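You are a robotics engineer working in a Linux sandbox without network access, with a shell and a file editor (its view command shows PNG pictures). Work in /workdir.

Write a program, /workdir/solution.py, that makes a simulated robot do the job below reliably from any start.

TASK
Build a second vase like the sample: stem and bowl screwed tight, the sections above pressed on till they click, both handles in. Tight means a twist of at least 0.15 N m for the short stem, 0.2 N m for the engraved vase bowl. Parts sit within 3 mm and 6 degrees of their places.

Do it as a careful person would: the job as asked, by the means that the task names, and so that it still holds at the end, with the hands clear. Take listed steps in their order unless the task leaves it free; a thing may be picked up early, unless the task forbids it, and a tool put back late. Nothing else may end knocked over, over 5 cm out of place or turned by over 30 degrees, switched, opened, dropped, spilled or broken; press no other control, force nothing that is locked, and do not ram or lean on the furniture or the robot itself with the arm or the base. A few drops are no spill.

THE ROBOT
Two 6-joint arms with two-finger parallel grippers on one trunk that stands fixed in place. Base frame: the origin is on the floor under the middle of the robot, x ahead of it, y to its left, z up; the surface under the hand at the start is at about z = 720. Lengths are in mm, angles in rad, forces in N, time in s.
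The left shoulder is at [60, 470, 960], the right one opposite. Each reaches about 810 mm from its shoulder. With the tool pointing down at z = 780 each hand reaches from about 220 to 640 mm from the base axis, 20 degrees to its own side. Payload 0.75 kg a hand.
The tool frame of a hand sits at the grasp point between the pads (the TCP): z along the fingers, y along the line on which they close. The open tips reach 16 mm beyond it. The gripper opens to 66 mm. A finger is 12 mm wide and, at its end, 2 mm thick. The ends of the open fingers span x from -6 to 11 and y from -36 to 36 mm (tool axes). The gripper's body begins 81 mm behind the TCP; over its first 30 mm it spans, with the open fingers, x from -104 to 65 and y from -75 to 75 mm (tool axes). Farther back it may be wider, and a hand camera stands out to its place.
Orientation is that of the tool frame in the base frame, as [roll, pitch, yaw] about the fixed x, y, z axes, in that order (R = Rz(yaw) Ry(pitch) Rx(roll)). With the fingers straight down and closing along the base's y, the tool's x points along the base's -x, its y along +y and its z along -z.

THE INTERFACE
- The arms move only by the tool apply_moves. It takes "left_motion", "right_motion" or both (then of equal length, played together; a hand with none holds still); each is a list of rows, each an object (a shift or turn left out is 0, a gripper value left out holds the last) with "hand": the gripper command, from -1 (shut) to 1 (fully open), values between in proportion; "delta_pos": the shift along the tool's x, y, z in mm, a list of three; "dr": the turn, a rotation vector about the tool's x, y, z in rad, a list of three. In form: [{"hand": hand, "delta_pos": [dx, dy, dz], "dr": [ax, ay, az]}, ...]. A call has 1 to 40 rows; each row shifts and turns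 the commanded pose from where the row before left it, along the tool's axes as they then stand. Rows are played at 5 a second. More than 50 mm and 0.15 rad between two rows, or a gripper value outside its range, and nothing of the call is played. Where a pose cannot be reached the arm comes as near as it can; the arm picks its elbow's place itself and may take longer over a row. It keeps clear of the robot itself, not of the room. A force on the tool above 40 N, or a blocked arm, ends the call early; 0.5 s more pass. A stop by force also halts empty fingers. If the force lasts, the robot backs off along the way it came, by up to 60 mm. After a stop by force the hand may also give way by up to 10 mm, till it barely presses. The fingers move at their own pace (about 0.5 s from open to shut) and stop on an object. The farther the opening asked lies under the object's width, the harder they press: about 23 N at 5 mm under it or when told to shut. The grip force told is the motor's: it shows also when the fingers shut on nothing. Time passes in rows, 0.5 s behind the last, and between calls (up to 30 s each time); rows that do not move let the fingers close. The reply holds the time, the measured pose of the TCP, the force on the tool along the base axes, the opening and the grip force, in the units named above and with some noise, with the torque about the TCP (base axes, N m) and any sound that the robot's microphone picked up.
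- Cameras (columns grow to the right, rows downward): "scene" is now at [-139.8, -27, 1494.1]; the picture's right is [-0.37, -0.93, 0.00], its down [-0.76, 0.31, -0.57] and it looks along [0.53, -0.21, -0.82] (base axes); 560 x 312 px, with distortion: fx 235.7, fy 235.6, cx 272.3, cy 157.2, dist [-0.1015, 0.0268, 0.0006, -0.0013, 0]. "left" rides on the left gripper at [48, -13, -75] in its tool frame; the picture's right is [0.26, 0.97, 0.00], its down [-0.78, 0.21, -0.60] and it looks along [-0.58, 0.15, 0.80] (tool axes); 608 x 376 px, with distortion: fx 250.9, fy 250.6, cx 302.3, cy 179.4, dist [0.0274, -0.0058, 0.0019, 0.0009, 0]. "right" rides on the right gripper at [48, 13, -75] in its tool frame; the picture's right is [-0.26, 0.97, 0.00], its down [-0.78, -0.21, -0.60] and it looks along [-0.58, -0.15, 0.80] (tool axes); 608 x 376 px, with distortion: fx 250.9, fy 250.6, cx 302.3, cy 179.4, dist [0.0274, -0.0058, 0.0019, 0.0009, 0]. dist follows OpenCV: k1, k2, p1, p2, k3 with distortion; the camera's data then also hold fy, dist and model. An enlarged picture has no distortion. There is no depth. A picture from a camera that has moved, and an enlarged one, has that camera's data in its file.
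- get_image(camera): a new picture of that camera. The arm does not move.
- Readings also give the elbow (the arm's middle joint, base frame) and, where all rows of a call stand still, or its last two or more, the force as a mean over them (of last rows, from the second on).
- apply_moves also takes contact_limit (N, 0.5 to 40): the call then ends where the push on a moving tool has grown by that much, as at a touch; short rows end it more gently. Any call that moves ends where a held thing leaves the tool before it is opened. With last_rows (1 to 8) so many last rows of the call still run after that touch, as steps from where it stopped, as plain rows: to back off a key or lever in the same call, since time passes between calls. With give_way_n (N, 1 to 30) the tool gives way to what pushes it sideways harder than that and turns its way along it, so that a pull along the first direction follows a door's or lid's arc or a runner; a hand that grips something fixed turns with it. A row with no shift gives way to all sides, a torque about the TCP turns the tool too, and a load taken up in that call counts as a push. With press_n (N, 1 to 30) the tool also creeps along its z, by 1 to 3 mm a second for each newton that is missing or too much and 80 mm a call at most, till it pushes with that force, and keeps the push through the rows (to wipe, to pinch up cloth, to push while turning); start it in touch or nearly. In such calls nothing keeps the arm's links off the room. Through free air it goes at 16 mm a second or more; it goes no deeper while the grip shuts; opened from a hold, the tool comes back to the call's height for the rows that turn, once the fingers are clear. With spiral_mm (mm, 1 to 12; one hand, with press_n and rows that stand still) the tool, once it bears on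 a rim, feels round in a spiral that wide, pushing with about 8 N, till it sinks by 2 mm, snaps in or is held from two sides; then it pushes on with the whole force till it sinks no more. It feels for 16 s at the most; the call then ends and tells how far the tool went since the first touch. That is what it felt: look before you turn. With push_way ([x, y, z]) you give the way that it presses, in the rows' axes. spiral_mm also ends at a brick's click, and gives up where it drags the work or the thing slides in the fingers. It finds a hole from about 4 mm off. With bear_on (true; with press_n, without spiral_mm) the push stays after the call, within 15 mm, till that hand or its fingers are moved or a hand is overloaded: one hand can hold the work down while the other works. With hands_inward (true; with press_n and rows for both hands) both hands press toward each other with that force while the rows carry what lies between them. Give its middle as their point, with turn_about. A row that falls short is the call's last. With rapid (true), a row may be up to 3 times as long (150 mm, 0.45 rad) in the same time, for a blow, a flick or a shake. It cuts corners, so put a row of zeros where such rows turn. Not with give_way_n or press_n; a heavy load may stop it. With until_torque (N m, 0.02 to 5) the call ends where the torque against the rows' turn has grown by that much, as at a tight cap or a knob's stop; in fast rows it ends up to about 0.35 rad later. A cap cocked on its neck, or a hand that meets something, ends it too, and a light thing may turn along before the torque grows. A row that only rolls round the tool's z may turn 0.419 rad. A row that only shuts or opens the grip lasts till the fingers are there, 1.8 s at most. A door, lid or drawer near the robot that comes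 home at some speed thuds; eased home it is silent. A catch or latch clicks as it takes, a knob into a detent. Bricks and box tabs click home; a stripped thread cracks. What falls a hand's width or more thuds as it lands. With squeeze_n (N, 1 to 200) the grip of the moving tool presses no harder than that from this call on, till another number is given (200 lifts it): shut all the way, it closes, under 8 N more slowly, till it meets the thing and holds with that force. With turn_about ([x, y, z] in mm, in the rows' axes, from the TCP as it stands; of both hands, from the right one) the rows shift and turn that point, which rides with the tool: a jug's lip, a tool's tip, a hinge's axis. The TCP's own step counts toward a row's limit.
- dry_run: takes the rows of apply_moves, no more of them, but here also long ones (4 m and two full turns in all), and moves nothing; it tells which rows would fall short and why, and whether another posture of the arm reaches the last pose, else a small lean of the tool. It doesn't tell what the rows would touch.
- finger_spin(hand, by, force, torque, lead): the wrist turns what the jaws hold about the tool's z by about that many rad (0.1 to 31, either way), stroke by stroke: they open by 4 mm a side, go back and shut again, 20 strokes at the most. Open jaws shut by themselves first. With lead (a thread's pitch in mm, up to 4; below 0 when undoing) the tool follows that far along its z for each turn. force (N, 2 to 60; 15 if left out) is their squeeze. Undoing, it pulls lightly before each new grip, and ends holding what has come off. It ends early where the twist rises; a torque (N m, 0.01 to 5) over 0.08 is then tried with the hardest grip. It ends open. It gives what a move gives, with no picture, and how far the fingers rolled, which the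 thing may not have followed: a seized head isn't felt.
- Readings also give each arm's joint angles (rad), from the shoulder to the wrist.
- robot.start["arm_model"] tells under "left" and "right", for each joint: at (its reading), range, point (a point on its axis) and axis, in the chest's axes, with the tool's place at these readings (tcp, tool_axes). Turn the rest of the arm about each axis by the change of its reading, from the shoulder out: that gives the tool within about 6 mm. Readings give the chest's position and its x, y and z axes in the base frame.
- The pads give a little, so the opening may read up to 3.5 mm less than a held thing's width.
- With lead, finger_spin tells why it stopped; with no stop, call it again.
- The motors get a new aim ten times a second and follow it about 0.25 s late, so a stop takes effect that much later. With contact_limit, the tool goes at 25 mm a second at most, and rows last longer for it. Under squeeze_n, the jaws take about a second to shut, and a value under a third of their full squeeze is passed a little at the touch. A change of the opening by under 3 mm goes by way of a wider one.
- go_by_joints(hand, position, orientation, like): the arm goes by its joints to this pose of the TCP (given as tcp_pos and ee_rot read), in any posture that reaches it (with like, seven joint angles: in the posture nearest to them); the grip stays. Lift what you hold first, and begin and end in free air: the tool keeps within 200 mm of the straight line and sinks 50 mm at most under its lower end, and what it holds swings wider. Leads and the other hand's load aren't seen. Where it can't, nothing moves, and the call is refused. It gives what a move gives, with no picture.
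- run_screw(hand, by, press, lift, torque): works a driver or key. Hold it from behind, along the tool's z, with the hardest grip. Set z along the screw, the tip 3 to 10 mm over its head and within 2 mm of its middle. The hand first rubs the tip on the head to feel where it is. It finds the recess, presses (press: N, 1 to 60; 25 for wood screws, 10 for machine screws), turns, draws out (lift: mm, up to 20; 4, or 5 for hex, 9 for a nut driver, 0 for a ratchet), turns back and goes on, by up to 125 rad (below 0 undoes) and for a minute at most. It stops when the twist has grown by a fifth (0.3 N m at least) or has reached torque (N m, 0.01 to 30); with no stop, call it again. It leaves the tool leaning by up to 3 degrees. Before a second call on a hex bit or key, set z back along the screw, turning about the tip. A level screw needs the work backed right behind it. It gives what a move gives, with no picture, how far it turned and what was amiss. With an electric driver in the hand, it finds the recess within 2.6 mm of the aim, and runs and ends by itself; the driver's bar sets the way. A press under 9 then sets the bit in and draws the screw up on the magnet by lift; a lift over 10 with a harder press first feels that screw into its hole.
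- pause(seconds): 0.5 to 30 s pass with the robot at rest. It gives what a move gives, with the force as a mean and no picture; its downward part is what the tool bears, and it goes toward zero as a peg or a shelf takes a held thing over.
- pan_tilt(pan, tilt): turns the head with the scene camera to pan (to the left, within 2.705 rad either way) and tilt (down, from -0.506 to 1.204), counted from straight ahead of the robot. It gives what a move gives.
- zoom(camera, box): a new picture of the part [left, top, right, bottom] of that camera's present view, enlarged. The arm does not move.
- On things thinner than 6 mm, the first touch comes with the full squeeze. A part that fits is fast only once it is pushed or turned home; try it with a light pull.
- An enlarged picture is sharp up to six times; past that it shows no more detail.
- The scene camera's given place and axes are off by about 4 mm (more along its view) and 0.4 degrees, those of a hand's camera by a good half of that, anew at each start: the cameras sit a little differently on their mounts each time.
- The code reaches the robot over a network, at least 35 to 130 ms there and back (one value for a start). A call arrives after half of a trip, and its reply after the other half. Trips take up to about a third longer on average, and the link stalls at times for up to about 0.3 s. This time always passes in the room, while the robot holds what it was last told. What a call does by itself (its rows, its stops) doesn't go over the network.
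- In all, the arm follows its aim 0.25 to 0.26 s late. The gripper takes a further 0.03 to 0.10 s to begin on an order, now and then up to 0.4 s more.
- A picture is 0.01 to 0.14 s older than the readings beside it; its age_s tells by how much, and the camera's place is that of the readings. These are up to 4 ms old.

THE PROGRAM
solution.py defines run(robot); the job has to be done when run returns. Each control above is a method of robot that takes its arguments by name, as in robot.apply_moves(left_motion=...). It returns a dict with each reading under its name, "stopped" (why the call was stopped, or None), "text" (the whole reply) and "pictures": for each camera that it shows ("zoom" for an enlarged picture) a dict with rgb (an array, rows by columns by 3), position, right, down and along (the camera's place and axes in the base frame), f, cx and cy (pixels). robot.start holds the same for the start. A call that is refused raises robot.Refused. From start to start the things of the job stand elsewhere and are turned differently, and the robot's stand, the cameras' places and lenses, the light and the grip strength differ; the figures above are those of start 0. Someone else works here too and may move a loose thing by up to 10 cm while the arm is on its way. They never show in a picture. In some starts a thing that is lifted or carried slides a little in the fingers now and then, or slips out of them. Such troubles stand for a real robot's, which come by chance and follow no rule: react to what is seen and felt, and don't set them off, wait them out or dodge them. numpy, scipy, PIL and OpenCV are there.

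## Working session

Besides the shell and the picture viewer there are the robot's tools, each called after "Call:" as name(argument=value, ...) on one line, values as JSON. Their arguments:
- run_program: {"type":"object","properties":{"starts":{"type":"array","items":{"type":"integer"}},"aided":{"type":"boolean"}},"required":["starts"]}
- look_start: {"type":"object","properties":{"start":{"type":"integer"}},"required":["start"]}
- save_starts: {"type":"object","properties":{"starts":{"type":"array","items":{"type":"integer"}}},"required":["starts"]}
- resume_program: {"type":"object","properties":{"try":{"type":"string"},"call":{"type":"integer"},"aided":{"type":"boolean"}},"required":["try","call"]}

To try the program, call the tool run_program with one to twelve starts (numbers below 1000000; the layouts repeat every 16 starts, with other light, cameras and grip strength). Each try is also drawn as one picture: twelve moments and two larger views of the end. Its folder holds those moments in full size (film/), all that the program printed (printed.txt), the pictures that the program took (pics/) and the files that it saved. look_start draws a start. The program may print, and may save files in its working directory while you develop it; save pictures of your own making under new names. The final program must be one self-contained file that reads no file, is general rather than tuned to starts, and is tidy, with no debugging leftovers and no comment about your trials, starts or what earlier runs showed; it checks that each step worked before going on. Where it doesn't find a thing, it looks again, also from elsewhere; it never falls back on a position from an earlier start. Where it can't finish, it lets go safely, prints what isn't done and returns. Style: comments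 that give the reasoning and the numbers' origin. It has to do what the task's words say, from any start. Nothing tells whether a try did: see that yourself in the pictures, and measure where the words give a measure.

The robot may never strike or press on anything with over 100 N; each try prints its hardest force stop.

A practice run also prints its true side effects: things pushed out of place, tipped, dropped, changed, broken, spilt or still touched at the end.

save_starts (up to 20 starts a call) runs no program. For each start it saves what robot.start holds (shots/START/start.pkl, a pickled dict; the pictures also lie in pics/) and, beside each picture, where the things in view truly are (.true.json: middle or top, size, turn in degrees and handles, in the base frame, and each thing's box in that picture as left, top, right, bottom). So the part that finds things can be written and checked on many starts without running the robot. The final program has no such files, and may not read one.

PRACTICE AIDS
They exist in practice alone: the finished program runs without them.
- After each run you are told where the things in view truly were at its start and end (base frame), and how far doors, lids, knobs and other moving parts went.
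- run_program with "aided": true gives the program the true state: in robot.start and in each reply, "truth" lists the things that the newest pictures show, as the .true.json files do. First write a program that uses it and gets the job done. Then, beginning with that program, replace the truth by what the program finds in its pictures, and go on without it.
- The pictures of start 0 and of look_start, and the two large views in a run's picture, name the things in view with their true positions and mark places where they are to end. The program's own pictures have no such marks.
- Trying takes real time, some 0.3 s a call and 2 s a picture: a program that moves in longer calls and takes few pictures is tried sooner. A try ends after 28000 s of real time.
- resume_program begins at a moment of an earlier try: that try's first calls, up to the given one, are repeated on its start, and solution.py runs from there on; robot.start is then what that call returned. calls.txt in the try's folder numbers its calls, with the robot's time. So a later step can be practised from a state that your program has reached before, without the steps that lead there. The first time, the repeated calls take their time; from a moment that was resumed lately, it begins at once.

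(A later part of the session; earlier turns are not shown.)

```bash
cd /workdir; cat src/f_cell.py; cat dev/wrap.py
```

```text
# ---------------------------------------------------------------- the cell

WALL = 1e5      # a post this wide is a straight wall


class Cell:
    """The robot with its cameras, and what is known of the things on the table."""

    def __init__(self, robot):
        self.robot, self.arms, self.heard = robot, {}, ''
        self.lenses = {name: View(picture) for name, picture in robot.start['pictures'].items()}
        self.greys = {}                 # the table's colour in each camera
        self.head_error = np.eye(4)     # takes the head camera's told pose to its true one
        self.things = {}                # name: Thing. The new vase is the foot with more and more pieces.
        self.missing = dict(KIT)        # name: pieces, of what has yet to be found
        self.outline = None             # the convex hull of the kit, once it has been surveyed
        self.vacated = []               # posts of parts that have been taken away: there is table
        self.random = np.random.default_rng(0)
        self.whim = 0.0                 # chance added to costs after a failure, so that another way is tried
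        for hand in ('left', 'right'):
            self.arms[hand] = Arm(self, hand)
        self.left, self.right = self.arms.values()

    def call(self, name, **options):
        reply = getattr(self.robot, name)(**options)
        if 'left_tcp_pos' in reply:
            for arm in self.arms.values():
                arm.take(reply)
        self.heard += ''.join(line for line in reply['text'].splitlines() if 'heard' in line)
        return reply

    def look(self, camera, at=None, span=30.0):
        """A picture; with `at`, enlarged so that it reaches about `span` mm above and below that point."""
        lens, arm = self.lenses[camera], self.arms.get(camera)
        if arm is not None:
            lens.pose = arm.tool @ arm.mount
        if at is None:
            picture = self.call('get_image', camera=camera)['pictures'][camera]
        else:
            half = np.clip(span * lens.scale(at) / lens.size[1], 1 / 12, 1 / 2) * lens.size
            middle = np.clip(lens.project(at), half, lens.size - half)
            corners = [int(round(v)) for v in (*(middle - half), *(middle + half))]
            picture = self.call('zoom', camera=camera, box=corners)['pictures']['zoom']
        if camera not in self.greys:    # each camera's first picture shows mostly table at its top
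            self.greys[camera] = np.median(np.float32(picture['rgb'])[:120].reshape(-1, 3), axis=0)
        view = View(picture, None, self.greys[camera])
        view.pose = lens.pose = self.head_error @ view.pose if arm is None else lens.pose
        if arm is not None:
            view.fingers = [Body(fingers(arm.gap), inverse(arm.mount))]
        return view

    # -- what stands where

    @property
    def vase(self):
        return self.things['foot']

    def piece(self, name):
        """A section's pose in the vase's frame; None if it isn't on yet."""
        return next((place for shape, place in self.vase.pieces if shape is SHAPES[name]), None)

    def empty(self, name):
        """The places for handles in the block or on the vase that have none."""
        if name == 'foot' and self.piece('shoulder') is None:
            return []
        places = [self.piece('shoulder') @ socket for socket in SOCKETS] if name == 'foot' else [place for _, place in KIT[name][1:]]
        taken = [place for shape, place in self.things[name].pieces if shape is HANDLE]
        return [place for place in places if all(norm((place - other)[:3, 3]) > 20 for other in taken)]

    def standing(self, *but):
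        return [thing for name, thing in self.things.items()
                if name not in but and all(thing is not arm.held for arm in self.arms.values())]

    def scenery(self, *but):
        return [body for thing in self.standing(*but) for body in thing.bodies(drawn=False)]

    def posts(self, *but):
        """What the arms keep clear of: the things, the robot's plate, and the unknown tools behind the kit.

        The posts of sign and block are too wide by 5 to 8 mm, which is used up when a step has failed before.
        """
        back = max((thing.place[0] for thing in self.things.values()), default=WALL) + 170
        if any(self.things[name].perched for name in but if name in self.things and self.things[name] in self.standing()):
            but += ('foot',)
        return [(PLATE_EDGE - WALL, 0, WALL, PLATE_TOP), (back + WALL, 0, WALL, TABLE + 150)] + [
            (x, y, radius - min(12 * self.whim, 8) * (thing.shape in (SIGN, BLOCK) and top < TABLE + 40), top)
            for thing in self.standing(*but) for x, y, radius, top in thing.posts()]

    @property
    def floor(self):
        """Hands stay above low clutter, and above anything that has not been found."""
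        return TABLE + max([30] + [place[2, 3] + shape.height for pieces in self.missing.values() for shape, place in pieces])

    @property
    def complete(self):
        return set(self.missing) <= {'sign'}

    def among_kit(self, P):
        return (self.outline.equations @ [*P[:2], 1] < 0).all()

    def searched(self, P):
        """Whether a place is in reach, and not farther behind the kit than a thing is moved or rolls."""
        back = WALL if self.outline is None else self.outline.max_bound[0] + 110
        return PLATE_EDGE < P[0] < back and min(norm((P - arm.chain.shoulder)[:2]) for arm in self.arms.values()) < 780

    def miss(self, thing):
        """Notes that a thing has to be found again."""
        for name in [name for name, other in self.things.items() if other is thing]:
            self.missing[name] = self.things.pop(name).pieces

    # -- going places

    def nearer(self, P):
        return min(self.arms.values(), key=lambda arm: norm(P - arm.chain.shoulder))

    def park(self, arm):
        """Takes the arm up and to its own side, out of the head's view of the table."""
        side = np.sign(arm.chain.shoulder[1])
        q = arm.reach(facing([280, 500 * side, 1080], 0.13 * side, 0.1))
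        return np.abs(q - arm.q).max() < 0.05 or arm.travel(q, self.posts())

    def go(self, arm, T, then=(), **options):
        """Takes the tool to the pose T. The other arm gives way if it stands there or at the poses that follow."""
        postures = arm.reach([T, *then])
        busy = postures if arm.held is None else np.vstack([postures, arm.between(arm.q, postures[0])])     # loads make no detours
        if arm.apart(busy, arm.other.q).min() < 10 or not arm.travel(postures[0], self.posts(), **options):
            if not (self.park(arm.other) and arm.travel(postures[0], self.posts(), **options)):
                raise Trouble(f'the {arm.hand} arm finds no way')

    def visit(self, arm, targets, turn=None, lean=None, screens=(), eyes=()):
        """Takes the hand to where its camera sees the most of some points on the table. False if there is no such place.

        screens: bodies that may hide the points. eyes: earlier places of the camera, from which this one has to differ.
        """
        choices, posts, screens = [], self.posts(), [Body(PLATE, np.eye(4)), *screens]
        for _ in range(90 + 100 * len(eyes)):
            P = self.random.choice(targets) + self.random.normal(0, 90, 3)
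            P[2] = self.floor + self.random.uniform(100, 190)
            T = facing(P, heading(P - arm.chain.shoulder), self.random.uniform(-0.2, 0.7) if lean is None else lean,
                       self.random.uniform(-2.5, 2.5) if turn is None else turn)
            eye = apply(T, arm.mount[:3, 3])
            seen = unit(targets - eye) @ T[:3, :3] @ unit(vec(-0.4, 0, 0.9)) > 0.92
            if seen.any() and all(norm(swing(eye - targets[0], other - targets[0])) > 0.6 for other in eyes):
                q = arm.postures(T)
                if q[2] < 2.4 and arm.clearance(q, posts) > 45:
                    choices.append((np.sum((seen & ~hidden(targets, eye, screens)) / np.linalg.norm(targets - eye, axis=1)), q))
        choices.sort(key=lambda choice: -choice[0])
        return any(worth > 0 and arm.travel(q, posts, opening=OPEN) for worth, q in choices[:3])

    def watch(self, arm, P, busy):
        """Puts the arm's camera where it sees P from the side, clear of the other arm's postures `busy`."""
        posts, scenery = self.posts(), self.scenery('foot') + [Body(PLATE, np.eye(4))]
        ray = unit(vec(-0.42, 0.1 * np.sign(arm.chain.shoulder[1]), 0.9))     # passes between the open fingers
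        points = P + np.array([(x, y, z) for x, y in ((15, 0), (-15, 0), (0, 15), (0, -15)) for z in (-15, 0, 15)])

        def cost(q):
            if np.isnan(q[0]) or arm.room(q, posts, OPEN) < 15 or arm.apart(q, busy) < 25:
                return math.inf
            T = arm.tool_at(q)
            eye = apply(T, arm.mount[:3, 3])
            askew = norm(swing(P - eye, T[:3, :3] @ ray))
            return norm(P - eye) / 100 + 2 * abs(unit(eye - P)[2] - 0.15) + 4 * hidden(points, eye, scenery).mean() + 15 * askew ** 2

        choices = []
        for aside, slope, far in itertools.product((0, -0.2, 0.2, -0.4, 0.4), (0.15, 0.3, 0.45, 0.6), (240, 270, 300, 340, 390)):
            T = facing([0, 0, 0], heading(P - arm.chain.shoulder) + aside, math.pi / 2 - slope - 0.44)
            q = arm.postures(shifted(T, P - apply(T, arm.mount[:3, 3] + far * ray)))
            choices.append((cost(q) + 0.5 * abs(aside), q))
        choices.sort(key=lambda choice: choice[0])
        if choices[0][0] < math.inf and cost(arm.q) < choices[0][0] + 0.5:
            return True
        return any(price < math.inf and arm.apart(q, arm.other.q) > 10 and arm.travel(q, posts, opening=OPEN)
                   for price, q in choices[:6])

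    # -- finding things

    def overview(self):
        """Enlarged pictures from the head, of all the table that the arms can reach."""
        for arm in self.arms.values():
            self.park(arm)
        return [self.look('scene', vec(x, y, TABLE + 20), 150) for y in (380, 60, -260) for x in (330, 560)]

    def seek(self, views, near=None):
        """Looks for the missing things in some views; with `near`, in close-ups of that place."""
        allowed = self.searched if near is None else lambda P: norm((P - near)[:2]) < 60
        for name, thing in search(views, self.missing, self.standing(), allowed, self.outline is not None, near is not None).items():
            self.things[name] = thing
            del self.missing[name]

    def seek_on_top(self, views):
        """Looks for a lost part on the vase, or for a lost handle in a hole or socket."""
        for name in [name for name in self.missing if name in PARTS and {'foot', 'block'} <= set(self.things)]:
            places = [(owner, place) for owner in ('block', 'foot') for place in self.empty(owner)] if name == 'handle' else \
                [('foot', frame(UP * (SEATS[name] + 4)))] if ORDER.index(name) == len(self.vase.pieces) else []
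            for owner, place in places:
                thing, others = Thing(self.missing[name], self.things[owner].pose @ place), self.scenery()
                view = best_view(views, thing, others)
                slide_onto(view, thing, others, 5)
                if pin_down([view], thing, others) > enough(thing):
                    if name == 'handle':
                        self.things[owner].pieces.append((HANDLE, place))
                    else:
                        self.things[name] = thing
                    del self.missing[name]
                    break

    def confirm(self, name, views):
        """Fits a thing anew in the view that shows it best. If it is not there, it is missing from now on."""
        thing, others = self.things[name], self.scenery(name)
        if not (thing.fallen or thing.perched):
            thing.stand(TABLE)
        view = best_view(views, thing, others)
        slide_onto(view, thing, others, 9)
        if pin_down([view], thing, others) < 0.5 * enough(thing):
            self.miss(thing)
        return name in self.things

    def tour(self, views):
        """Looks for what is missing with the hands' cameras, first where the given views could not see."""
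        points = np.array([(x, y, TABLE + 10) for x in range(200, 760, 40) for y in range(-480, 680, 40)], float)
        points = points[[self.searched(P) for P in points]]
        seen = np.any([view.shows(points) & ~hidden(points, view.eye, self.scenery() + view.screens) for view in views], axis=0)
        middle = np.mean([thing.place for thing in self.things.values()] or points, axis=0)
        points = points[np.argsort(np.linalg.norm(points - middle, axis=1) - 400 * ~seen)]
        for _ in range(16):
            arm = self.nearer(points[0])
            near = np.linalg.norm(points - points[0], axis=1) < 70
            self.park(arm.other)
            if self.visit(arm, points[near]):
                view = self.look(arm.hand)
                self.seek([view])
                if self.complete:
                    return
                near = view.shows(points, 40) & (view.depth(points) < 330) & ~hidden(points, view.eye, self.scenery() + view.screens)
            points = points[1:][~near[1:]]
            if len(points) == 0:
                break
        raise Trouble('cannot find: ' + ', '.join(self.missing))

    def examine(self, name):
        """Finds a part anew from close by and from three sides, which show whether it stands or how it lies."""
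        thing, views = self.things[name], []
        arm = self.nearer(thing.middle)
        self.park(arm.other)
        for _ in range(3):
            if self.visit(arm, thing.middle[None], screens=self.scenery(name), eyes=[view.eye for view in views]):
                views.append(self.look(arm.hand, thing.middle, 75))
        if views:
            self.miss(thing)
            self.seek(views, thing.middle)

    def review(self):
        """Checks from the head that everything stands where it is thought to, and finds what doesn't."""
        views = self.overview()
        for name, thing in list(self.things.items()):
            others = self.scenery(name)
            if thing.fallen:
                self.miss(thing)
            elif exposure(best_view(views, thing, others), thing, others)[1] > 0.8:
                self.confirm(name, views)
        for find in (self.seek, self.seek_on_top, self.tour):
            lost = [name for name in self.missing if PARTS.get(name) in RESTS]
            find(views)
            for name in lost:
                if name in self.things and not self.things[name].perched:
                    self.examine(name)
            if self.complete:
                return
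        raise Trouble('cannot find: ' + ', '.join(self.missing))

    def survey(self):
        """Finds everything, and where the hands and their cameras truly are."""
        for arm in self.arms.values():
            arm.resync()
        self.call('pan_tilt', pan=0.05, tilt=0.9)
        self.lenses['scene'] = View(self.call('get_image', camera='scene')['pictures']['scene'])
< truncated lines 279-317 >
...hts the things from postures that differ in every joint, then fits things and cameras together."""
        places, shots = np.array([thing.place + 10 * UP for thing in self.standing('sign')]), []
        for arm in self.arms.values():
            for k, (turn, lean) in enumerate(((0, 0.1), (1.2, 0.0), (-1.2, 0.3), (0, 0.5), (0.6, -0.1), (-0.6, 0.1)) * 2):
                if len(arm.sightings) < 6 and self.visit(arm, places, turn, lean):
                    view = self.look(arm.hand)
                    if not arm.sightings:
                        self.find_mount(arm, view)
                    cov = self.sight(arm, view)
                    if cov is not None:
                        shots.append((arm, arm.q, view))
                        arm.sightings.append((arm.q, view.pose, cov))
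                        arm.learn()
            if len(arm.sightings) < 3:
                raise Trouble(f'the {arm.hand} camera does not recognise the kit')
            self.park(arm)
        head = Mover(overview[0].eye, 6, 0.01)
        movers = {thing: Mover(thing.middle, (8, 8, 0.01), (0, 0, 0.1)) for thing in self.standing()}
        fit([(view, head) for view in overview] + [(view, Mover(view.eye, 10, 0.05)) for _, _, view in shots],
            [body for thing, mover in movers.items() for body in thing.bodies(mover)], (3, 2, 1.2))
        # So far the head alone has told where the robot stands among the things; the arms' readings are as good.
        back = frame(-0.6 * (self.left.base + self.right.base) / 2 * [1, 1, 0])
        self.head_error = back @ head.motion
        for thing, mover in movers.items():
            thing.pose = back @ mover.motion @ thing.pose
        for view in overview + [view for _, _, view in shots]:
            view.pose = back @ view.pose
        for arm in self.arms.values():
            refitted = [(q, view, self.resect(view, (1.2,))) for whose, q, view in shots if whose is arm]
            arm.sightings = [(q, view.pose, cov) for q, view, cov in refitted if cov is not None]
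            arm.learn()
        return [view for _, _, view in shots]


# ================================================================ development wrapper
import pickle, io, base64, zlib, sys, time, traceback
np.set_printoptions(precision=2, suppress=True, linewidth=200)
NAMES={'vase foot':'foot','black foot bead':'bead','short stem':'stem','engraved vase bowl':'bowl','copper band':'band','lugged shoulder':'shoulder','copper collar':'collar','black neck':'neck','round knop':'knop','fluted mouth':'mouth','handle block':'block','sample vase':'sample','sample sign':'sign'}
STD = ('time_s', 'left_', 'right_', 'chest', 'head pan')
LOG, STATE, OUT, CUR = [], None, '.', [None]
class REPLIES:
    def append(x):
        if OUT == '.':
            with open('replay.stream', 'ab') as f: pickle.dump(x, f)
def log(*a):
    j = CUR[0]; LOG.append('%4d %4.0f ' % (j.ncalls, j.now) + ' '.join(str(x) for x in a))
def extra(r): return ' | '.join(l for l in r['text'].split('\n') if not l.startswith(STD) and 'joints allow' not in l)
def _registry(robot):
    reg = {'robot': robot}
    reg.update({'class ' + k: v for k, v in globals().items() if isinstance(v, type) and v.__module__ == Arm.__module__})
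    reg.update({'shape ' + k: v for k, v in SHAPES.items()})
    reg.update({'const ' + k: v for k, v in globals().items() if isinstance(v, Shape)})
    return reg
def freeze(job):
    ids = {id(v): k for k, v in _registry(job.robot).items()}
    class P(pickle.Pickler):
        def persistent_id(s, o):
            if isinstance(o, np.ndarray) and o.size > 100000: return 'blank %s' % ' '.join(map(str, o.shape))
            return ids.get(id(o))
    f = io.BytesIO(); P(f).dump(job)
    return base64.b64encode(zlib.compress(f.getvalue())).decode()
def thaw(robot, state):
    reg = _registry(robot)
    class U(pickle.Unpickler):
        def persistent_load(s, k): return np.zeros([int(x) for x in k.split()[1:]], np.float32) if k.startswith('blank') else reg[k]
    job = U(io.BytesIO(zlib.decompress(base64.b64decode(state)))).load()
    if not hasattr(job, 'outline'):
        job.outline = ConvexHull([p[:2] for p in job.vacated] + [t.place[:2] for t in job.things.values()]) if job.step else None
    for a in job.arms.values(): a.__dict__.setdefault('shut', False); a.__dict__.setdefault('force', np.zeros(3))
    return job
def overlay(view, bodies, text):
    im = np.ascontiguousarray(np.clip(view.rgb, 0, 255).astype(np.uint8)[:, :, ::-1])
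    for b in bodies:
        if b.drawn:
            o = Outline(view, b, bodies, 7)
            for p, k in zip(o.uv, o.rim): cv2.circle(im, tuple(int(x) for x in p * 16), 14, (0, 255, 0) if k else (255, 0, 255), -1, cv2.LINE_AA, 4)
    if view.pose[2, 1] > 0: im = np.ascontiguousarray(im[::-1, ::-1])
    cv2.putText(im, text, (3, 14), 0, 0.5, (0, 255, 255), 1)
    return im
_fit = fit
def fit(views, bodies, reaches):
    counts = _fit(views, bodies, reaches); who = sys._getframe(1).f_code.co_name; j = CUR[0]
    if who in ('pin_down', 'track'): who = sys._getframe(2).f_code.co_name
    if j is not None and who not in ('candidates', 'lug_error'):
        j.counts = counts; j.fitted = (views, bodies)
        if OUT != '.':
            for view, _ in views[:2]:
                name = '%04d_%s' % (getattr(view, 'index', 0), who)
                cv2.imwrite('%s/%s.jpg' % (OUT, name), overlay(view, bodies, name + ' %.2f' % share(counts)))
    return counts
_pin_down = pin_down
def pin_down(view, thing, others):
    match = _pin_down(view, thing, others); len(view) > 1 and CUR[0] and CUR[0].__dict__.setdefault('joint', []).append((match, thing.pose[2, 2])); CUR[0] and setattr(CUR[0], 'match', match)
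    if sys._getframe(2).f_code.co_name == 'draw_handle': log('      block match %.2f' % match, 'z %.0f' % (thing.place[2] - TABLE))
    return match
_track = track
def track(view, bodies, P, reach):
    match, motion = _track(view, bodies, P, reach)
    if sys._getframe(1).f_code.co_name == 'disagreement': log('      track %.2f' % match, apply(motion, P) - P, np.degrees(rotvec(motion[:3, :3])).round(1))
    return match, motion
class DArm(Arm):
    def take(s, reply):
        Arm.take(s, reply); s.force = np.array(reply[s.hand + '_wrist_force'])
    def settle(s, T, point=(0, 0, 0), within=0.6):
        n = s.cell.ncalls; r = Arm.settle(s, T, point, within); e = apply(T, point) - apply(s.tool, point)
        log('      settle', s.cell.ncalls - n, 'calls', e, np.degrees(difference(T, s.tool)[3:]).round(1), 'elbow %.2f' % s.q[2]); return r
    def lower(s, by, stride, **k):
        T = s.tool
        try: Arm.lower(s, by, stride, **k)
        finally: log('      lower %.1f' % by, s.tool[:3, 3] - T[:3, 3] + UP * by, 'F', s.force)
    def close_on(s, thing, width, squeeze=FULL):
        try: Arm.close_on(s, thing, width, squeeze)
        finally: log('      close gap', s.gap, 'of', width, 'hold', s.hold[:3, 3] if s.held else None)
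    def skim(s, goal, posts):
        path = Arm.skim(s, goal, posts)
        if path is None: log('      skim none')
        else:
            z = (s.tool_at(path) @ s.hold)[:, 2, 3] - TABLE; log('      skim', len(path), 'load height %.0f max %.0f end %.0f' % (z[0], z.max(), z[-1]))
        return path
    def press(s, force, rows=2):
        z = s.tool[:3, 3]; Arm.press(s, force, rows)
        if force: log('      press', force, s.tool[:3, 3] - z, 'F', s.force)
    def orbit(s, angle, sink=0.):
        z = s.tool[:3, 3]; Arm.orbit(s, angle, sink); log('      orbit %.1f' % angle, s.tool[:3, 3] - z, 'F', s.force, 'tz', s.torque[2], 'gap', s.gap)
    def touch_down(s):
        z = s.tool[:3, 3]; Arm.touch_down(s); log('      touch', s.tool[:3, 3] - z, 'F', s.force)
    def learn(s):
        Arm.learn(s); res = [difference(seen, s.tool_at(q) @ s.mount) for q, seen, _ in s.sightings]
        log('   learn', s.hand, len(res), 'offs', np.degrees(s.offsets).round(1), 'base', s.base.round(1), 'res', np.array([norm(r[:3]) for r in res]).round(1))
class DJob(Job):
    def __init__(s, robot):
        s.ncalls, s.now, s.true, s.step = 0, 0., {}, 0; CUR[0] = s; s.note(robot.start.get('truth'))
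        Job.__init__(s, robot)
        for arm in s.arms.values(): arm.__class__ = DArm
    def __getstate__(s): return {k: v for k, v in s.__dict__.items() if k not in ('fitted',)}
    def note(s, truth):
        for t in truth or []: s.true[NAMES.get(t['name'], t['name'])] = t
    def call(s, name, **kw):
        s.ncalls += 1
        try: r = Job.call(s, name, **kw)
        except s.robot.Refused as e:
            REPLIES.append((s.ncalls, name, str(e))); log('#', name, 'REFUSED', e); raise
        s.note(r.get('truth')); s.now = r.get('time_s', s.now)
        if OUT == '.':
            REPLIES.append((s.ncalls, name, {**r, 'pictures': {k: {**p, 'rgb': cv2.imencode('.png', np.asarray(p['rgb']), [cv2.IMWRITE_PNG_COMPRESSION, 1])[1]} for k, p in r.get('pictures', {}).items() if name in ('zoom', 'get_image')}}))
        if 'left_tcp_pos' in r and extra(r): log('#', name, extra(r)[:300])
        return r
    def look(s, camera, at=None, span=30.):
        v = Job.look(s, camera, at, span); v.index = s.ncalls
        return v
    def err(s, name):
        t = s.true.get(name)
        return (s.things[name].place[:2] - t['centre'][:2]).round(1) if t and name in s.things else ''
    def confirm(s, name, views):
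        P = s.things[name].place; ok = Job.confirm(s, name, views)
        log('   confirm', name, ok, 'match %.2f' % s.match, 'moved', (s.things[name].place - P).round(1) if ok else '', 'err', s.err(name)); return ok
    def seek_on_top(s, views):
        before = set(s.missing); Job.seek_on_top(s, views); log('   on top', before - set(s.missing), 'match %.2f' % getattr(s, 'match', 0))
    def disagreement(s, taker, error, reach):
        e = Job.disagreement(s, taker, error, reach); P = taker.other.held.middle
        log('      disagree', apply(e, P) - P, np.degrees(rotvec(e[:3, :3])).round(1), 'change', apply(e, P) - apply(error, P), 'last %.2f' % share(s.counts), s.counts[-1]); return e
    def seek(s, views, near=None):
        before = set(s.missing); s.joint = []; Job.seek(s, views, near)
        if s.joint: log('   joint', len(views), 'views', ' '.join('%.2f@%.0f' % (m, math.degrees(math.acos(min(c, 1)))) for m, c in sorted(s.joint)[::-1][:7]))
        if before: log('   seek found', [(n, s.things[n].middle.round().tolist(), 'tilt %.0f' % math.degrees(math.acos(min(s.things[n].pose[2, 2], 1)))) if len(before) < 5 else n for n in before - set(s.missing)], 'missing', list(s.missing))
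    def examine(s, name):
        log('  examine', name, {k: v for k, v in s.true.get(name, {}).items() if k in ('centre', 'tilt', 'yaw')}); Job.examine(s, name)
    def lug_error(s):
        e = Job.lug_error(s); log('   lug error %.2f' % e); return e
    def meeting(s, name, giver, *a):
        r = Job.meeting(s, name, giver, *a)
        if giver.held is not None: log('   meeting cost %.1f' % r[0], r[1] is not None and r[1][:3, 3], r[1] is not None and r[1][:3, 2])
        return r
    def hand_over(s, name):
        log('  hand_over', name, 'from', s.holder(name).hand); Job.hand_over(s, name)
    def survey(s):
        Job.survey(s); log('   errors', ' '.join('%s %s' % (n, s.err(n)) for n in s.things), 'head', difference(s.head_error @ s.lenses['scene'].pose, s.lenses['scene'].pose)[:3])
    def choose_site(s):
        site = Job.choose_site(s); log('   site', site, 'from', s.vase.place); return site
    def seize(s, name, grasp, *a):
        log('  take', name, grasp.arm.hand, 'lean %.2f cost %.1f' % (-math.asin(grasp.tool[2, 0]), grasp.cost)); Job.seize(s, name, grasp, *a)
    def put(s, name, goals):
        Job.put(s, name, goals); log('  put', name, s.things[name].place)
    def regard(s, arm):
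        H = arm.hold; Job.regard(s, arm); d = difference(arm.hold, H); log('      regard %.2f' % share(s.counts), d[:3], np.degrees(d[3:]).round(1))
    def watch(s, arm, P, busy):
        q = arm.q; ok = Job.watch(s, arm, P, busy); eye = apply(arm.tool, arm.mount[:3, 3])
        log('   watch', arm.hand, ok, 'moved' if norm(q - arm.q) > 0.02 else 'stays', 'far %.0f slope %.2f' % (norm(eye - P), unit(eye - P)[2])); return ok
    def observe(s, arm, joint, first=False):
        V, H, n = s.vase.pose, arm.hold, len(s.vase.pieces); pose = None
        try: pose = Job.observe(s, arm, joint, first)
        finally:
            c = s.counts; side = s.fitted[0][-1][0]; d = (side.pose @ inverse(arm.other.tool @ arm.other.mount)); P = apply(V, joint)
            txt = 'vase %d:%.2f' % (c[:n, 0].sum(), share(c[:n])) + ' top %d:%.2f' % (c[n - 1, 0], share(c[n - 1])) + ' fing %.2f' % share(c[n])
            if arm.held is not None: txt += ' part %d:%.2f slid %s' % (c[n + 1, 0], share(c[n + 1]), (arm.hold - H)[:3, 3].round(1))
            txt += ' vase %s cam %s' % ((apply(s.vase.pose, joint) - P).round(1), (apply(d, P) - P).round(1))
            if pose is not None:
                rel = inverse(s.vase.pose) @ pose; lat = s.vase.pose[:3, :3] @ ((rel[:3, 3] - joint) * [1, 1, 0])
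                txt += ' rel %s z %.1f tilt %.1f' % (lat[:2], rel[2, 3], math.degrees(norm(swing(rel[:3, 2], UP))))
            log('    observe', 'first' * first, txt)
        return pose
    def recover(s, keep):
        log(' RECOVER')
        try: Job.recover(s, keep)
        finally:
            for n in s.missing: log('   truth of missing', n, {k: v for k, v in s.true.get(n, {}).items() if k != 'box'})
    def persist(s, step, *args):
        def logged(*a):
            try: return step(*a)
            except (Trouble, s.robot.Refused) as t:
                log(' TROUBLE', t, ' < '.join(f.name for f in traceback.extract_tb(t.__traceback__)[::-1][:6])); print(s.ncalls, step.__name__, args, end=' '); raise
        Job.persist(s, logged, *args)
def run(robot):
    t0 = time.time(); job = CUR[0] = DJob(robot) if STATE is None else thaw(robot, STATE); states = {}
    start = {k: v for k, v in robot.start.items()}
    try:
        steps = job.steps()
        for k in range(job.step, min(len(steps), LAST)):
            job.step = k; states[k] = (job.ncalls, freeze(job)); log('STEP', k, steps[k][0], 'real %.0f' % (time.time() - t0))
            try: job.persist(*steps[k][1:])
            except Trouble:
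                job.give_up(); print('Not done: ' + '; '.join(what for what, *_ in steps[k:])); return
        job.step = k + 1; states[k + 1] = (job.ncalls, freeze(job))
        print('The vase is built.' if LAST >= len(steps) else 'stopped')
    except Exception:
        print(traceback.format_exc()[-900:])
    finally:
        log('END real %.0f cpu %.0f' % (time.time() - t0, time.process_time())); print(LOG[-1])
        open(OUT + '/log.txt', 'w').write('\n'.join(LOG) + '\n')
        if OUT == '.': pickle.dump(dict(start=start, states=states), open('replay.pkl', 'wb'))
LAST = 99
```

```bash
cd /workdir; cat src/g_plan.py src/c_parts.py
```

```text
# ---------------------------------------------------------------- choosing grasps and places

# Where the pads meet each part: height on the part, distance behind the fingertips, the gap they then
# read and the opening to come with. They hold the widest ring, the foot by its stud, a handle by its top.
Grip = collections.namedtuple('Grip', 'height depth gap opening')
GRIPS = {'foot': Grip(32, 6, 7.0, 36), 'bead': Grip(5.5, 2, 35.3, 56), 'stem': Grip(15, 4.5, 26.7, 50),
         'bowl': Grip(45, 5, 56.6, OPEN), 'band': Grip(8, 4, 58.0, OPEN), 'shoulder': Grip(7, 3.5, 57.4, OPEN),
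         'collar': Grip(7.5, 3.5, 30.7, 52), 'neck': Grip(14, 4, 22.9, 46), 'knop': Grip(12, 5, 28.8, 52),
         'mouth': Grip(44, 7, 52.1, OPEN), 'handle': Grip(77.5, 6.5, 7.3, 32), 'block': Grip(16, 6, 49.0, OPEN)}
# A fallen part is held at the same ring, or else by its base, below the lugs, by the tube, by the bow; with less room to spare.
FALLEN_GRIPS = {name: grip._replace(depth=3.5, opening=min(grip.gap + 18, OPEN)) for name, grip in (
    GRIPS | {'bowl': Grip(3.5, 0, 24.8, 0), 'shoulder': Grip(3, 0, 57.4, 0), 'mouth': Grip(8, 0, 19.5, 0)}).items()}
Grasp = collections.namedtuple('Grasp', 'cost arm grip tool balls')     # tool: its pose in the part's frame
NO_GRASP = Grasp(math.inf, None, None, None, None)
AWKWARD = 2.5       # the cost from which another way is looked for


def pinch(name, towards, lean):
    """The tool's pose in a part's frame when the middles of the pads meet it. The fingers close level."""
    grip = GRIPS[name]
    return facing([6 if name == 'handle' else 0, 0, grip.height], towards, lean) @ frame([-PAD, 0, grip.depth - TIP])


def holds(name):
    """The costs and the poses of all ways to hold a part from its top."""
    if name == 'handle':    # leaning so that the hand will clear the vase's mouth
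        ways = [(cost, math.pi, lean) for cost, lean in ((1.2, 0.45), (0.3, 0.55), (0, 0.65), (0.5, 0.8))]
    else:
        free = {'shoulder': 0.55, 'block': 0.1}.get(name, math.pi)      # off the lugs; flat on the block's sides
        ways = [(2 * abs(lean) + 0.3 * (lean < 0), towards, lean) for towards in np.arange(36) * math.pi / 18
                if abs(wrap(towards, math.pi)) < free for lean in (0, 0.15, 0.3, 0.45, 0.6, 0.72, -0.2, -0.4, -0.6)]
    return np.array([way[0] for way in ways]), np.array([pinch(name, *way[1:]) for way in ways])


def fallen_holds(name, pose):
    """The same for a part that has fallen over: from above, with the fingers closing across its axis or the handle's bow."""
    grip, bow = FALLEN_GRIPS[name], HANDLE.solids[0]
    spines = zip(bow.path[5:50:7], bow.along[5:50:7]) if name == 'handle' else [(UP * grip.height, UP)]
    costs, tools = [], []
    for P, along in spines:
        headings = heading(pose[:3, :3] @ along) + np.arange(0, 6, math.pi / 6 if pose[2, 2] < -0.95 else math.pi)
        for towards, lean, roll in itertools.product(headings, np.arange(-4, 5) * 0.2, (0, 0.2, -0.2, 0.4, -0.4)):
            T = frame(apply(pose, P), rot(roll * vec(math.cos(towards), math.sin(towards), 0))) @ facing([0, 0, 0], towards, lean)
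            tool = inverse(pose) @ T @ frame([-PAD, 0, grip.depth - TIP])
            lowest = T[2, 3] + grip.depth * T[2, 2] - grip.opening / 2 * abs(T[2, 1])       # of the open fingertips
            if tool[2, 2] > -0.35 and (roll == 0 or lowest > TABLE + 1.5 and pose[2, 2] > -0.95):
                costs.append(2 * abs(lean) + 4 * abs(roll))
                tools.append(tool)
    return np.array(costs), np.array(tools)


def approach(name, pose, tools):
    """The tool's poses, on a new axis before the last two: at its grips on a part, over the part, and back for a look."""
    height = PARTS[name].height - GRIPS[name].height + GRIPS[name].depth + 5
    over = shifted(pose @ tools, UP * (height if (pose[..., 2, 2] > 0.9).all() else 40))
    return np.stack([pose @ tools, over, over @ frame([0, 0, -78 if name == 'block' else -32])], -3)


def all_round(T, count=24, cost=0.0):
    return [(cost, T @ frame(R=rot(UP * 2 * math.pi * k / count))) for k in range(count)]


def crowding(room):
    """The cost of coming close to something. The balls are 3 to 8 mm bigger than the hand."""
    return np.where(room > 1, np.maximum(14 - room, 0) / 5, math.inf)


def strain(arm, gap, poses, posts):
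    """The costs of series of tool poses (close to things, nearly stretched, wrist turned far), and their postures."""
    q = arm.postures(poses)
    able = np.isfinite(q).all((1, 2))
    costs = np.full(len(q), math.inf)
    if able.any():
        costs[able] = crowding(arm.room(q[able], posts, gap, low=True).min(1)) \
            + 3 * np.maximum(0.8 - q[able, :, 2].min(1), 0) + np.abs(q[able, 0]) @ vec(0, 0, 0, 0.5, 0, 0.15)
    return costs, q


class Planner(Cell):
    """Chooses the arm, the grasp and the place for each move."""

    def grasps(self, name, pose, posts):
        """The ways in which either arm can take a part at a pose, the easiest first. Only the right one draws handles."""
        fallen = pose[2, 2] < 0.9
        grip, (prices, tools) = (FALLEN_GRIPS[name], fallen_holds(name, pose)) if fallen else (GRIPS[name], holds(name))
        found = []
        for arm in [self.right] if name == 'handle' and not fallen else self.arms.values():
            costs, q = strain(arm, grip.opening, approach(name, pose, tools), posts)
            costs += prices + self.whim * self.random.random(len(costs))
            able = costs < math.inf
            if able.any():
                found += [Grasp(cost, arm, grip, tool, balls)
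                          for cost, tool, balls in zip(costs[able], tools[able], arm.balls(q[able], grip.opening))]
        return sorted(found, key=lambda grasp: grasp.cost)

    def best_goal(self, name, arm, tool, goals):
        """Of the goals (cost, pose of the part), the easiest one to reach with a grasp: its cost and pose."""
        if not goals:
            return math.inf, None
        tools = np.array([goal for _, goal in goals]) @ tool
        posts = self.posts(name, 'foot') if goals[0][1][2, 3] > TABLE + 10 else self.posts(name)
        costs, _ = strain(arm, GRIPS[name].opening, np.stack([tools, shifted(tools, UP * 45)], 1), posts)
        costs += [cost for cost, _ in goals] + self.whim * self.random.random(len(costs))
        return costs.min(), goals[costs.argmin()][1]

    def easiest(self, name, posts):
        """The cost of the easiest grasp on a part, as it stands among some posts."""
        return min((grasp.cost for grasp in self.grasps(name, self.things[name].pose, posts)), default=math.inf)

    def plan(self, name, grasps, goals):
        """The easiest of the grasps that also reaches one of the goals, with the cost of both."""
        best, tried = NO_GRASP, collections.Counter()
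        for grasp in grasps:
            kind = grasp.arm, round(grasp.tool[2, 0], 2)        # grasps of the same lean reach much the same goals
            tried[kind] += 1
            if grasp.cost < best.cost and tried[kind] <= 2:
                cost = grasp.cost + self.best_goal(name, grasp.arm, grasp.tool, goals)[0]
                best = grasp._replace(cost=cost) if cost < best.cost else best
        return best

    def onward(self, name, arm):
        """The ways to hold a part from its top, with what it would cost an arm to bring it to the vase or to a resting place."""
        prices, tools = holds(name)
        if name == 'handle':        # the vase is turned to suit the arm
            return prices + 2 * (arm is self.left), tools
        ends = [(2.0, self.resting_places(name))] + ([(0.0, self.seats(name))] if ORDER[len(self.vase.pieces)] == name else [])
        leans = tools[:, 2, 0].round(2)
        for lean in set(leans):
            prices[leans == lean] += min(price + self.best_goal(name, arm, tools[leans == lean][0], goals)[0] for price, goals in ends)
        return prices, tools

    def meeting(self, name, giver, hold, gap, prices, tools):
        """The easiest way to pass a part in the air from a hand, which has it at the pose `hold`, to the other one.

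        Returns the cost, the giver's pose, and the one of the tools (poses in the part's frame) that the taker comes to.
        """
        taker, opening, posts, count = giver.other, GRIPS[name].opening, self.posts(name), 5000
        # The fingers pass between each other, where their balls are 5 mm too big each.
        prices = prices + crowding(between_balls(placed(hand_balls(opening), tools), placed(hand_balls(gap), inverse(hold))) + 10)
        k = self.random.choice(np.argsort(prices)[:12], count)
        part = np.tile(np.eye(4), (count, 1, 1))
        part[:, :3, :3] = Rotation.from_quat(self.random.normal(size=(count, 4))).as_matrix()
        part[:, :3, 3] = self.random.uniform([300, -170, TABLE + 90], [560, 170, TABLE + 340], (count, 3))
        costs, postures = prices[k] + (part[:, 2, 3] - TABLE) / 200, []
        for arm, T, width in ((giver, part @ inverse(hold), gap), (taker, part @ tools[k], opening)):
            q = arm.postures(np.stack([T, T @ frame([0, 0, -75])], 1), loosely=True)
            costs[np.isnan(q).any((1, 2))] = math.inf
            able = costs < math.inf
            if not able.any():
                return math.inf, None, None
            strained = np.maximum(np.c_[0.9 - q[able, :, 2], 0.8 - q[able, :, 4], np.abs(q[able, 0, 3:]) - [1.5, 1.8, 2.5]], 0)
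            costs[able] += 3 * strained.sum(1) + crowding(arm.room(q[able], posts, width).min(1) - 25)
            postures.append(q[:, 0])
        first, second = (arm.balls(q[able]) for arm, q in zip((giver, taker), postures))
        forearms = np.minimum(between_balls(first[:, -5:], second), between_balls(first, second[:, -5:]))
        costs[able] += crowding(forearms - 25)
        best = costs.argmin()
        return costs[best], part[best] @ inverse(hold), tools[k[best]]

    def pickup(self, name):
        """The easiest grasp on a fallen part from which the other hand can take it over."""
        best, grasps = NO_GRASP, self.grasps(name, self.things[name].pose, self.posts(name))
        for arm in self.arms.values():
            onward = self.onward(name, arm.other)
            for grasp in [grasp for grasp in grasps if grasp.arm is arm][:12]:
                if grasp.cost + onward[0].min() + 1 < best.cost:
                    cost = grasp.cost + self.meeting(name, arm, inverse(grasp.tool), grasp.grip.gap, *onward)[0]
                    best = grasp._replace(cost=cost) if cost < best.cost else best
        if best.arm is None:
            raise Trouble(f'no hand can pick up the fallen {name}')
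        return best

    def seats(self, name):
        """The poses in which a section may sit on the vase, each with a cost."""
        seat = self.vase.pose @ frame(UP * SEATS[name])
        if name == 'shoulder':      # best with a lug toward the arm that brings the handles
            seat = seat @ frame(R=rot(UP * (heading(self.right.chain.shoulder - self.vase.place) - heading(seat[:3, 0]))))
            return [(2 * abs(wrap(k * math.pi / 12, math.pi)), T) for k, (_, T) in enumerate(all_round(seat))]
        if name == 'mouth':         # on the sample a petal points along the lugs
            return all_round(seat @ frame(R=self.piece('shoulder')[:3, :3]), 8)
        return all_round(seat)

    @staticmethod
    def tower(site, name):
        """The posts of the vase when a section's turn comes. It wanders by a centimetre while it is screwed."""
        count = ORDER.index(name)
        posts = Thing(KIT['sample'][:count], frame(site)).posts()
        return [(x, y, radius + 10, top) for x, y, radius, top in posts]

    def free_places(self, name, room, posts):
        """Places for a thing with some mm of room to the posts; among the kit, where the table is known to be."""
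        known = np.array([post for thing in self.things.values() for post in thing.posts()] + self.vacated)
        radius = PARTS[name].radius
        front, back = max((known[:, 0] - known[:, 2]).min() + radius + 15, PLATE_EDGE + 95), known[:, 0].max()
        right, left = known[:, 1].min() + radius, known[:, 1].max() + 60
        places = np.array([(x, y, TABLE) for x in np.arange(front, max(back, front + 1), 12) for y in np.arange(right, left, 12)])
        return places[distance(np.c_[places, np.full(len(places), radius)], posts) > room]

    def resting_places(self, name, reserved=()):
        """Poses on the table, with costs, from which a thing is easily taken: parts by the left hand, handles by the right.

        reserved: posts that will be there later.
        """
        thing, posts = self.things[name], self.posts(name) + list(reserved)
        places = self.free_places(name, 22, posts)
        costs = np.linalg.norm(places - thing.place, axis=1) / 500
        if len(places) == 0:
            return []
        if name == 'block':
            poses = np.array([frame(P, thing.pose[:3, :3]) for P in places])
            for _, place in thing.pieces[1:]:
                tools = approach('handle', poses @ place, pinch('handle', math.pi, 0.6))
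                costs += strain(self.right, GRIPS['handle'].opening, tools, posts)[0]
            return [(costs[k], poses[k]) for k in np.argsort(costs)[:60] if costs[k] < math.inf]
        poses = np.array([frame(P, rot(UP * heading(P - self.left.chain.shoulder))) for P in places])
        costs += np.min([2 * lean + strain(self.left, GRIPS[name].opening, approach(name, poses, pinch(name, 0, lean)), posts)[0]
                         for lean in (0, 0.3)], axis=0)
        # Both the easiest places and the easy ones nearest to the right arm, which may have to bring it.
        nearest = costs + np.linalg.norm(places - self.right.chain.shoulder, axis=1) / 40
        chosen = set(np.argsort(costs)[:6]) | set(np.argsort(nearest)[:30:3])
        return [goal for k in chosen if costs[k] < math.inf for goal in all_round(poses[k], 12, costs[k])]

    def on_site(self, name, places):
        """Whether a loose part would have to make way for the foot at each of the places."""
        return np.linalg.norm((places - self.things[name].place)[..., :2], axis=-1) < SHAPES['foot'].radius + SHAPES[name].radius + 16

    def choose_site(self):
        """Where to build: in easy reach of both arms, and so that the growing vase stands in the way of few parts."""
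        foot, places = self.vase, self.free_places('foot', 16, self.posts(*ORDER))
        places = np.vstack([foot.place, places])
        to_left, to_right = (np.linalg.norm((places - arm.chain.shoulder)[:, :2], axis=1) for arm in self.arms.values())
        # Beyond 490 mm the left hand can't stand upright over the mouth, beyond 675 the right can't bring a handle.
        costs = (np.maximum(to_left - 450, 0) + np.maximum(to_right - 630, 0) + 20 * np.maximum(to_left - 485, 0)
                 + 20 * np.maximum(to_right - 670, 0)) / 40 + self.whim * self.random.random(len(places))
        costs += np.maximum(PLATE_EDGE + 115 - places[:, 0], 0) / 25      # the vase wanders, and the table ends near the plate
        costs[0] -= 1.0
        # The left hand has to swing all round while it screws.
        costs += crowding(distance(np.c_[places + UP * 165, 90 + 0 * costs], self.posts(*ORDER)) + 14) * 3
        order = np.argsort(costs)[:120]
        for count, name in enumerate(ORDER[1:], 1):
            grasps = self.grasps(name, self.things[name].pose, self.posts(*ORDER[:count + 1]))[:200:2]
            prices, balls = np.array([grasp.cost for grasp in grasps]), np.array([grasp.balls for grasp in grasps])
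            for k in order:
                if self.on_site(name, places[k]):
                    costs[k] += 1.5 * AWKWARD
                elif grasps:
                    extra = np.min(prices + crowding(distance(balls, self.tower(places[k], name)).min((1, 2)))) - prices[0]
                    costs[k] += min(extra, AWKWARD)     # at worst the part is set aside first
        return places[order[np.argmin(costs[order])]]


# ---------------------------------------------------------------- the kit
# Profiles (radius, height in mm) were fitted to enlarged pictures of each part, to about 0.15 mm.
# The seat heights add up to the sample's 288 mm.

def turned(colour, seat, *profile, more=(), pillars=(), fold=0, faint=None):
    profile = np.reshape(profile, (-1, 2))
    return Shape(colour, [Lathe(profile, faint), *more], [(0, 0, *profile.max(0)), *pillars], seat, fold)


def fluted_rim():
    angle = np.linspace(0, 2 * math.pi, 240, endpoint=False)
    radius = 26.6 + 2.2 * np.cos(8 * angle)
    points = np.c_[radius * np.cos(angle), radius * np.sin(angle), np.full(240, 44.4)]
    return Wire(points, np.roll(points, -1, axis=0) - np.roll(points, 1, axis=0), True)


LUG = vec(31, 0, 28)        # the mouth of a handle's socket on the shoulder
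LUGS = [solid for x in (LUG[0], -LUG[0]) for solid in (box((x - 7, x + 7), (-6.6, 6.6), (12, 28)), square(x, 3.45, 28))]

SHAPES = {
    'foot': turned('brass', 22.0, 0, 0, 32.9, 0, 33.1, 4, 26.7, 8.4, 20.3, 13, 16.6, 16.2, 14.3, 18.6, 13, 22.05,
                   3.67, 22.05, 3.67, 42.3, 3.1, 43.1, 0, 43.1),
    'bead': turned('black', 10.0, 4.44, 0, 15.3, 0, 17.7, 1.55, 18.5, 5, 17.7, 8.45, 15.3, 10, 4.44, 10),
    'stem': turned('brass', 30.0, 4.9, 0, 11.9, 0, 11.9, 3, 9.4, 6, 10.15, 7.35, 13.55, 11.15, 14.3, 14.9, 13.5, 18.9,
                   10.15, 22.6, 9.4, 24, 11.9, 26.9, 11.9, 29.95, 4.74, 29.95, 4.74, 38.6, 3.9, 39.9, 0, 39.9, 0, 12, 4, 12),
    'bowl': turned('brass', 50.0, 5.3, 0, 12.95, 0, 12.85, 6.1, 14.1, 9.85, 17.3, 15.4, 21.4, 21.3, 25.1, 28.7, 27.85, 37.1,
                   28.9, 42.3, 28.9, 50.1, 26.45, 50.1, 26.45, 55, 25.3, 56.1, 24.6, 56.1, 24.45, 50.7, 25, 45, 22.5, 29,
                   14.3, 20, 13, 14, 0, 14, 0, 10, 5, 10),
    'band': turned('copper', 16.0, 27.25, 0, 29.25, 0, 29.95, 1.6, 29.8, 3.8, 29.8, 12.3, 29.95, 14.2, 29.3, 16.05,
                   25.55, 16.05, 25.55, 21, 24.35, 22.05, 23.7, 22.05, 23.7, 15.1, 27.25, 12),
    'shoulder': turned('brass', 43.0, 26.5, 0, 29.15, 0, 29.15, 9, 28.6, 13.35, 25.45, 22.1, 20.7, 30.2, 15.75, 37.4, 14.05, 41.6,
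                       13.6, 43.2, 10.55, 43.2, 10.55, 49, 9.6, 50.2, 8.75, 50.2, 8.7, 42.4, 12.8, 35.8, 23, 22, 26.5, 8,
                       more=LUGS, pillars=[(x, 0, 9.6, 28) for x in (LUG[0], -LUG[0])], fold=2),
    'collar': turned('copper', 14.0, 11.3, 0, 13.9, 0, 15.6, 2.1, 15.95, 3.5, 16, 10.3, 15.35, 11.7, 13.05, 14.05,
                     9.5, 14.05, 9.5, 20, 8.55, 21.05, 7.7, 21.05, 7.7, 13.2, 11.3, 11.9),
    'neck': turned('black', 36.0, 10.3, 0, 12.9, 0, 12.35, 11.7, 11.45, 18, 10.9, 25.9, 10.9, 35.9, 8.2, 35.9, 8.2, 41.5,
                   7.1, 42.85, 6.35, 42.85, 6.35, 34.8, 7.7, 31.6, 10.3, 7),
    'knop': turned('brass', 22.0, 8.95, 0, 11.35, 0, 13.95, 3.35, 15.6, 8.9, 15.75, 12.2, 14.95, 16.1, 13.45, 19.5, 10.55, 22,
                   7.1, 22, 7.1, 27.6, 6.15, 28.9, 5.3, 28.9, 5.3, 21, 11, 16, 8.95, 7),
    'mouth': turned('brass', 45.0, 7.4, 0, 10.25, 0, 10.25, 11.1, 11.35, 19.1, 13.3, 26.9, 15.7, 32.55, 19.5, 38.5, 23, 44,
                    22, 44, 14.5, 33, 8.5, 18.2, 7.3, 7.1, more=[fluted_rim()], pillars=[(0, 0, 28.8, 45)], fold=8, faint=34),
}
ORDER = list(SHAPES)
SEATS = dict(zip(ORDER, np.cumsum([0] + [shape.seat for shape in SHAPES.values()])))    # each section's bottom on the vase

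# A handle's frame is at the bottom of its square peg, with x toward its bow.
PEG = 12.0
HANDLE = Shape('brass', [Tube([0, 18.8, 2, 26, 9.1, 33.5, 16.5, 41.3, 18.4, 50.9, 18.8, 63.1, 12.5, 72.9, 5.2, 77.8, -3.4, 75.9,
                               -6.1, 69.2, -3.7, 63.9, 1.4, 62.1], 3.95),
                         box((-5.05, 5.05), (-5.05, 5.05), (PEG, 18.7)), box((-3, 3), (-3, 3), (0, PEG))],
               [(-2, 0, 9, 82), (7, 0, 9, 82), (15, 0, 9, 78)])
SOCKETS = [frame(R=rot(UP * turn)) @ frame(LUG - UP * PEG) for turn in (0, math.pi)]     # in the shoulder's frame
BLOCK = Shape('wood', [box((-50, 50), (-25, 25), (0, 24))], [(x, y, 18, 24) for x in (-37, -12, 12, 37) for y in (-12, 12)],
              fold=2)
# Of the sample's sign only the sloping label is modelled.
SIGN = Shape('white', [Hull([(x, y, z + dz) for x, z in ((-15, 4), (12, 24)) for y in (-35, 35) for dz in (0, 0.3)])],
             [(0, y, 23, 27) for y in (-24, 0, 24)])
# The robot's own base plate, as far as it hides and overhangs the table (from dry runs and pictures).
PLATE_EDGE, PLATE_TOP = 186.0, 835.0
PLATE = Shape('grey', [box((-200, PLATE_EDGE), (-600, 600), (600, PLATE_TOP), drawn=False)])

# What is to be found on the table, as lists of pieces.
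KIT = {'sample': [(SHAPES[name], frame(UP * SEATS[name])) for name in ORDER]
       + [(HANDLE, frame(UP * SEATS['shoulder']) @ socket) for socket in SOCKETS],
       'block': [(BLOCK, np.eye(4))] + [(HANDLE, frame([x, 0, 24 - PEG], rot(-UP * math.pi / 2))) for x in (-28, 28)],
       'sign': [(SIGN, np.eye(4))],
       **{name: [(shape, np.eye(4))] for name, shape in SHAPES.items()}}
PARTS = {**SHAPES, 'handle': HANDLE, 'block': BLOCK}


def resting(shape, tilt, roll):
    """The pose of a shape that is rolled about its axis, tilted (degrees) and laid on the origin."""
    R = rot([math.radians(tilt), 0, 0]) @ rot(UP * math.radians(roll))
    bottom = min((solid.corners @ R[2]).min() for solid in shape.solids)
    return frame([*(-R[:2, 2] * shape.height / 2), -bottom], R)


# How a part can come to lie after a fall: the tilts that put its centre of mass over a broad face of its hull.
# A handle may also lean on its block.
RESTS = {PARTS[name]: [resting(PARTS[name], tilt, roll) for tilt in tilts for roll in (rolls if tilt % 180 else [0])]
         for name, tilts, rolls in (('stem', (0, 81, 99), [0]), ('bowl', (0, 67, 136, 180), [0]), ('band', (0, 90, 180), [0]),
                                    ('shoulder', (0, 119), [0, -25, 25]), ('collar', (0, 90, 125, 180), [0]),
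                                    ('neck', (0, 93), [0]), ('knop', (0, 75, 100, 128), [0]),
                                    ('mouth', (0, 68, 180), [0, 22.5]), ('handle', (90, 55, 72, 108, 125), [0, 180]))}


def fingers(gap):
    """Both fingers in the tool frame, as fitted to pictures: a wedge at the tip, and a rough bound behind it."""
    tip = [(x, y, 16) for x in (-1.2, 8.7) for y in (-0.1, 1.5)]
    middle = [(x, y, -30) for x in (-18.2, 17.7) for y in (4.65, 22.2)]
    root = [(x, y, z) for x, z in ((-22, -62), (30, -55), (28, -40)) for y in (6, 28)]
    solids = []
    for side in (1, -1):
        place = lambda corners: (np.array(corners) + [0, gap / 2, 0]) * [1, side, 1]
        solids += [Hull(place(tip + middle), above=-22), Hull(place(middle + root), drawn=False)]
    return Shape('black', solids)
```

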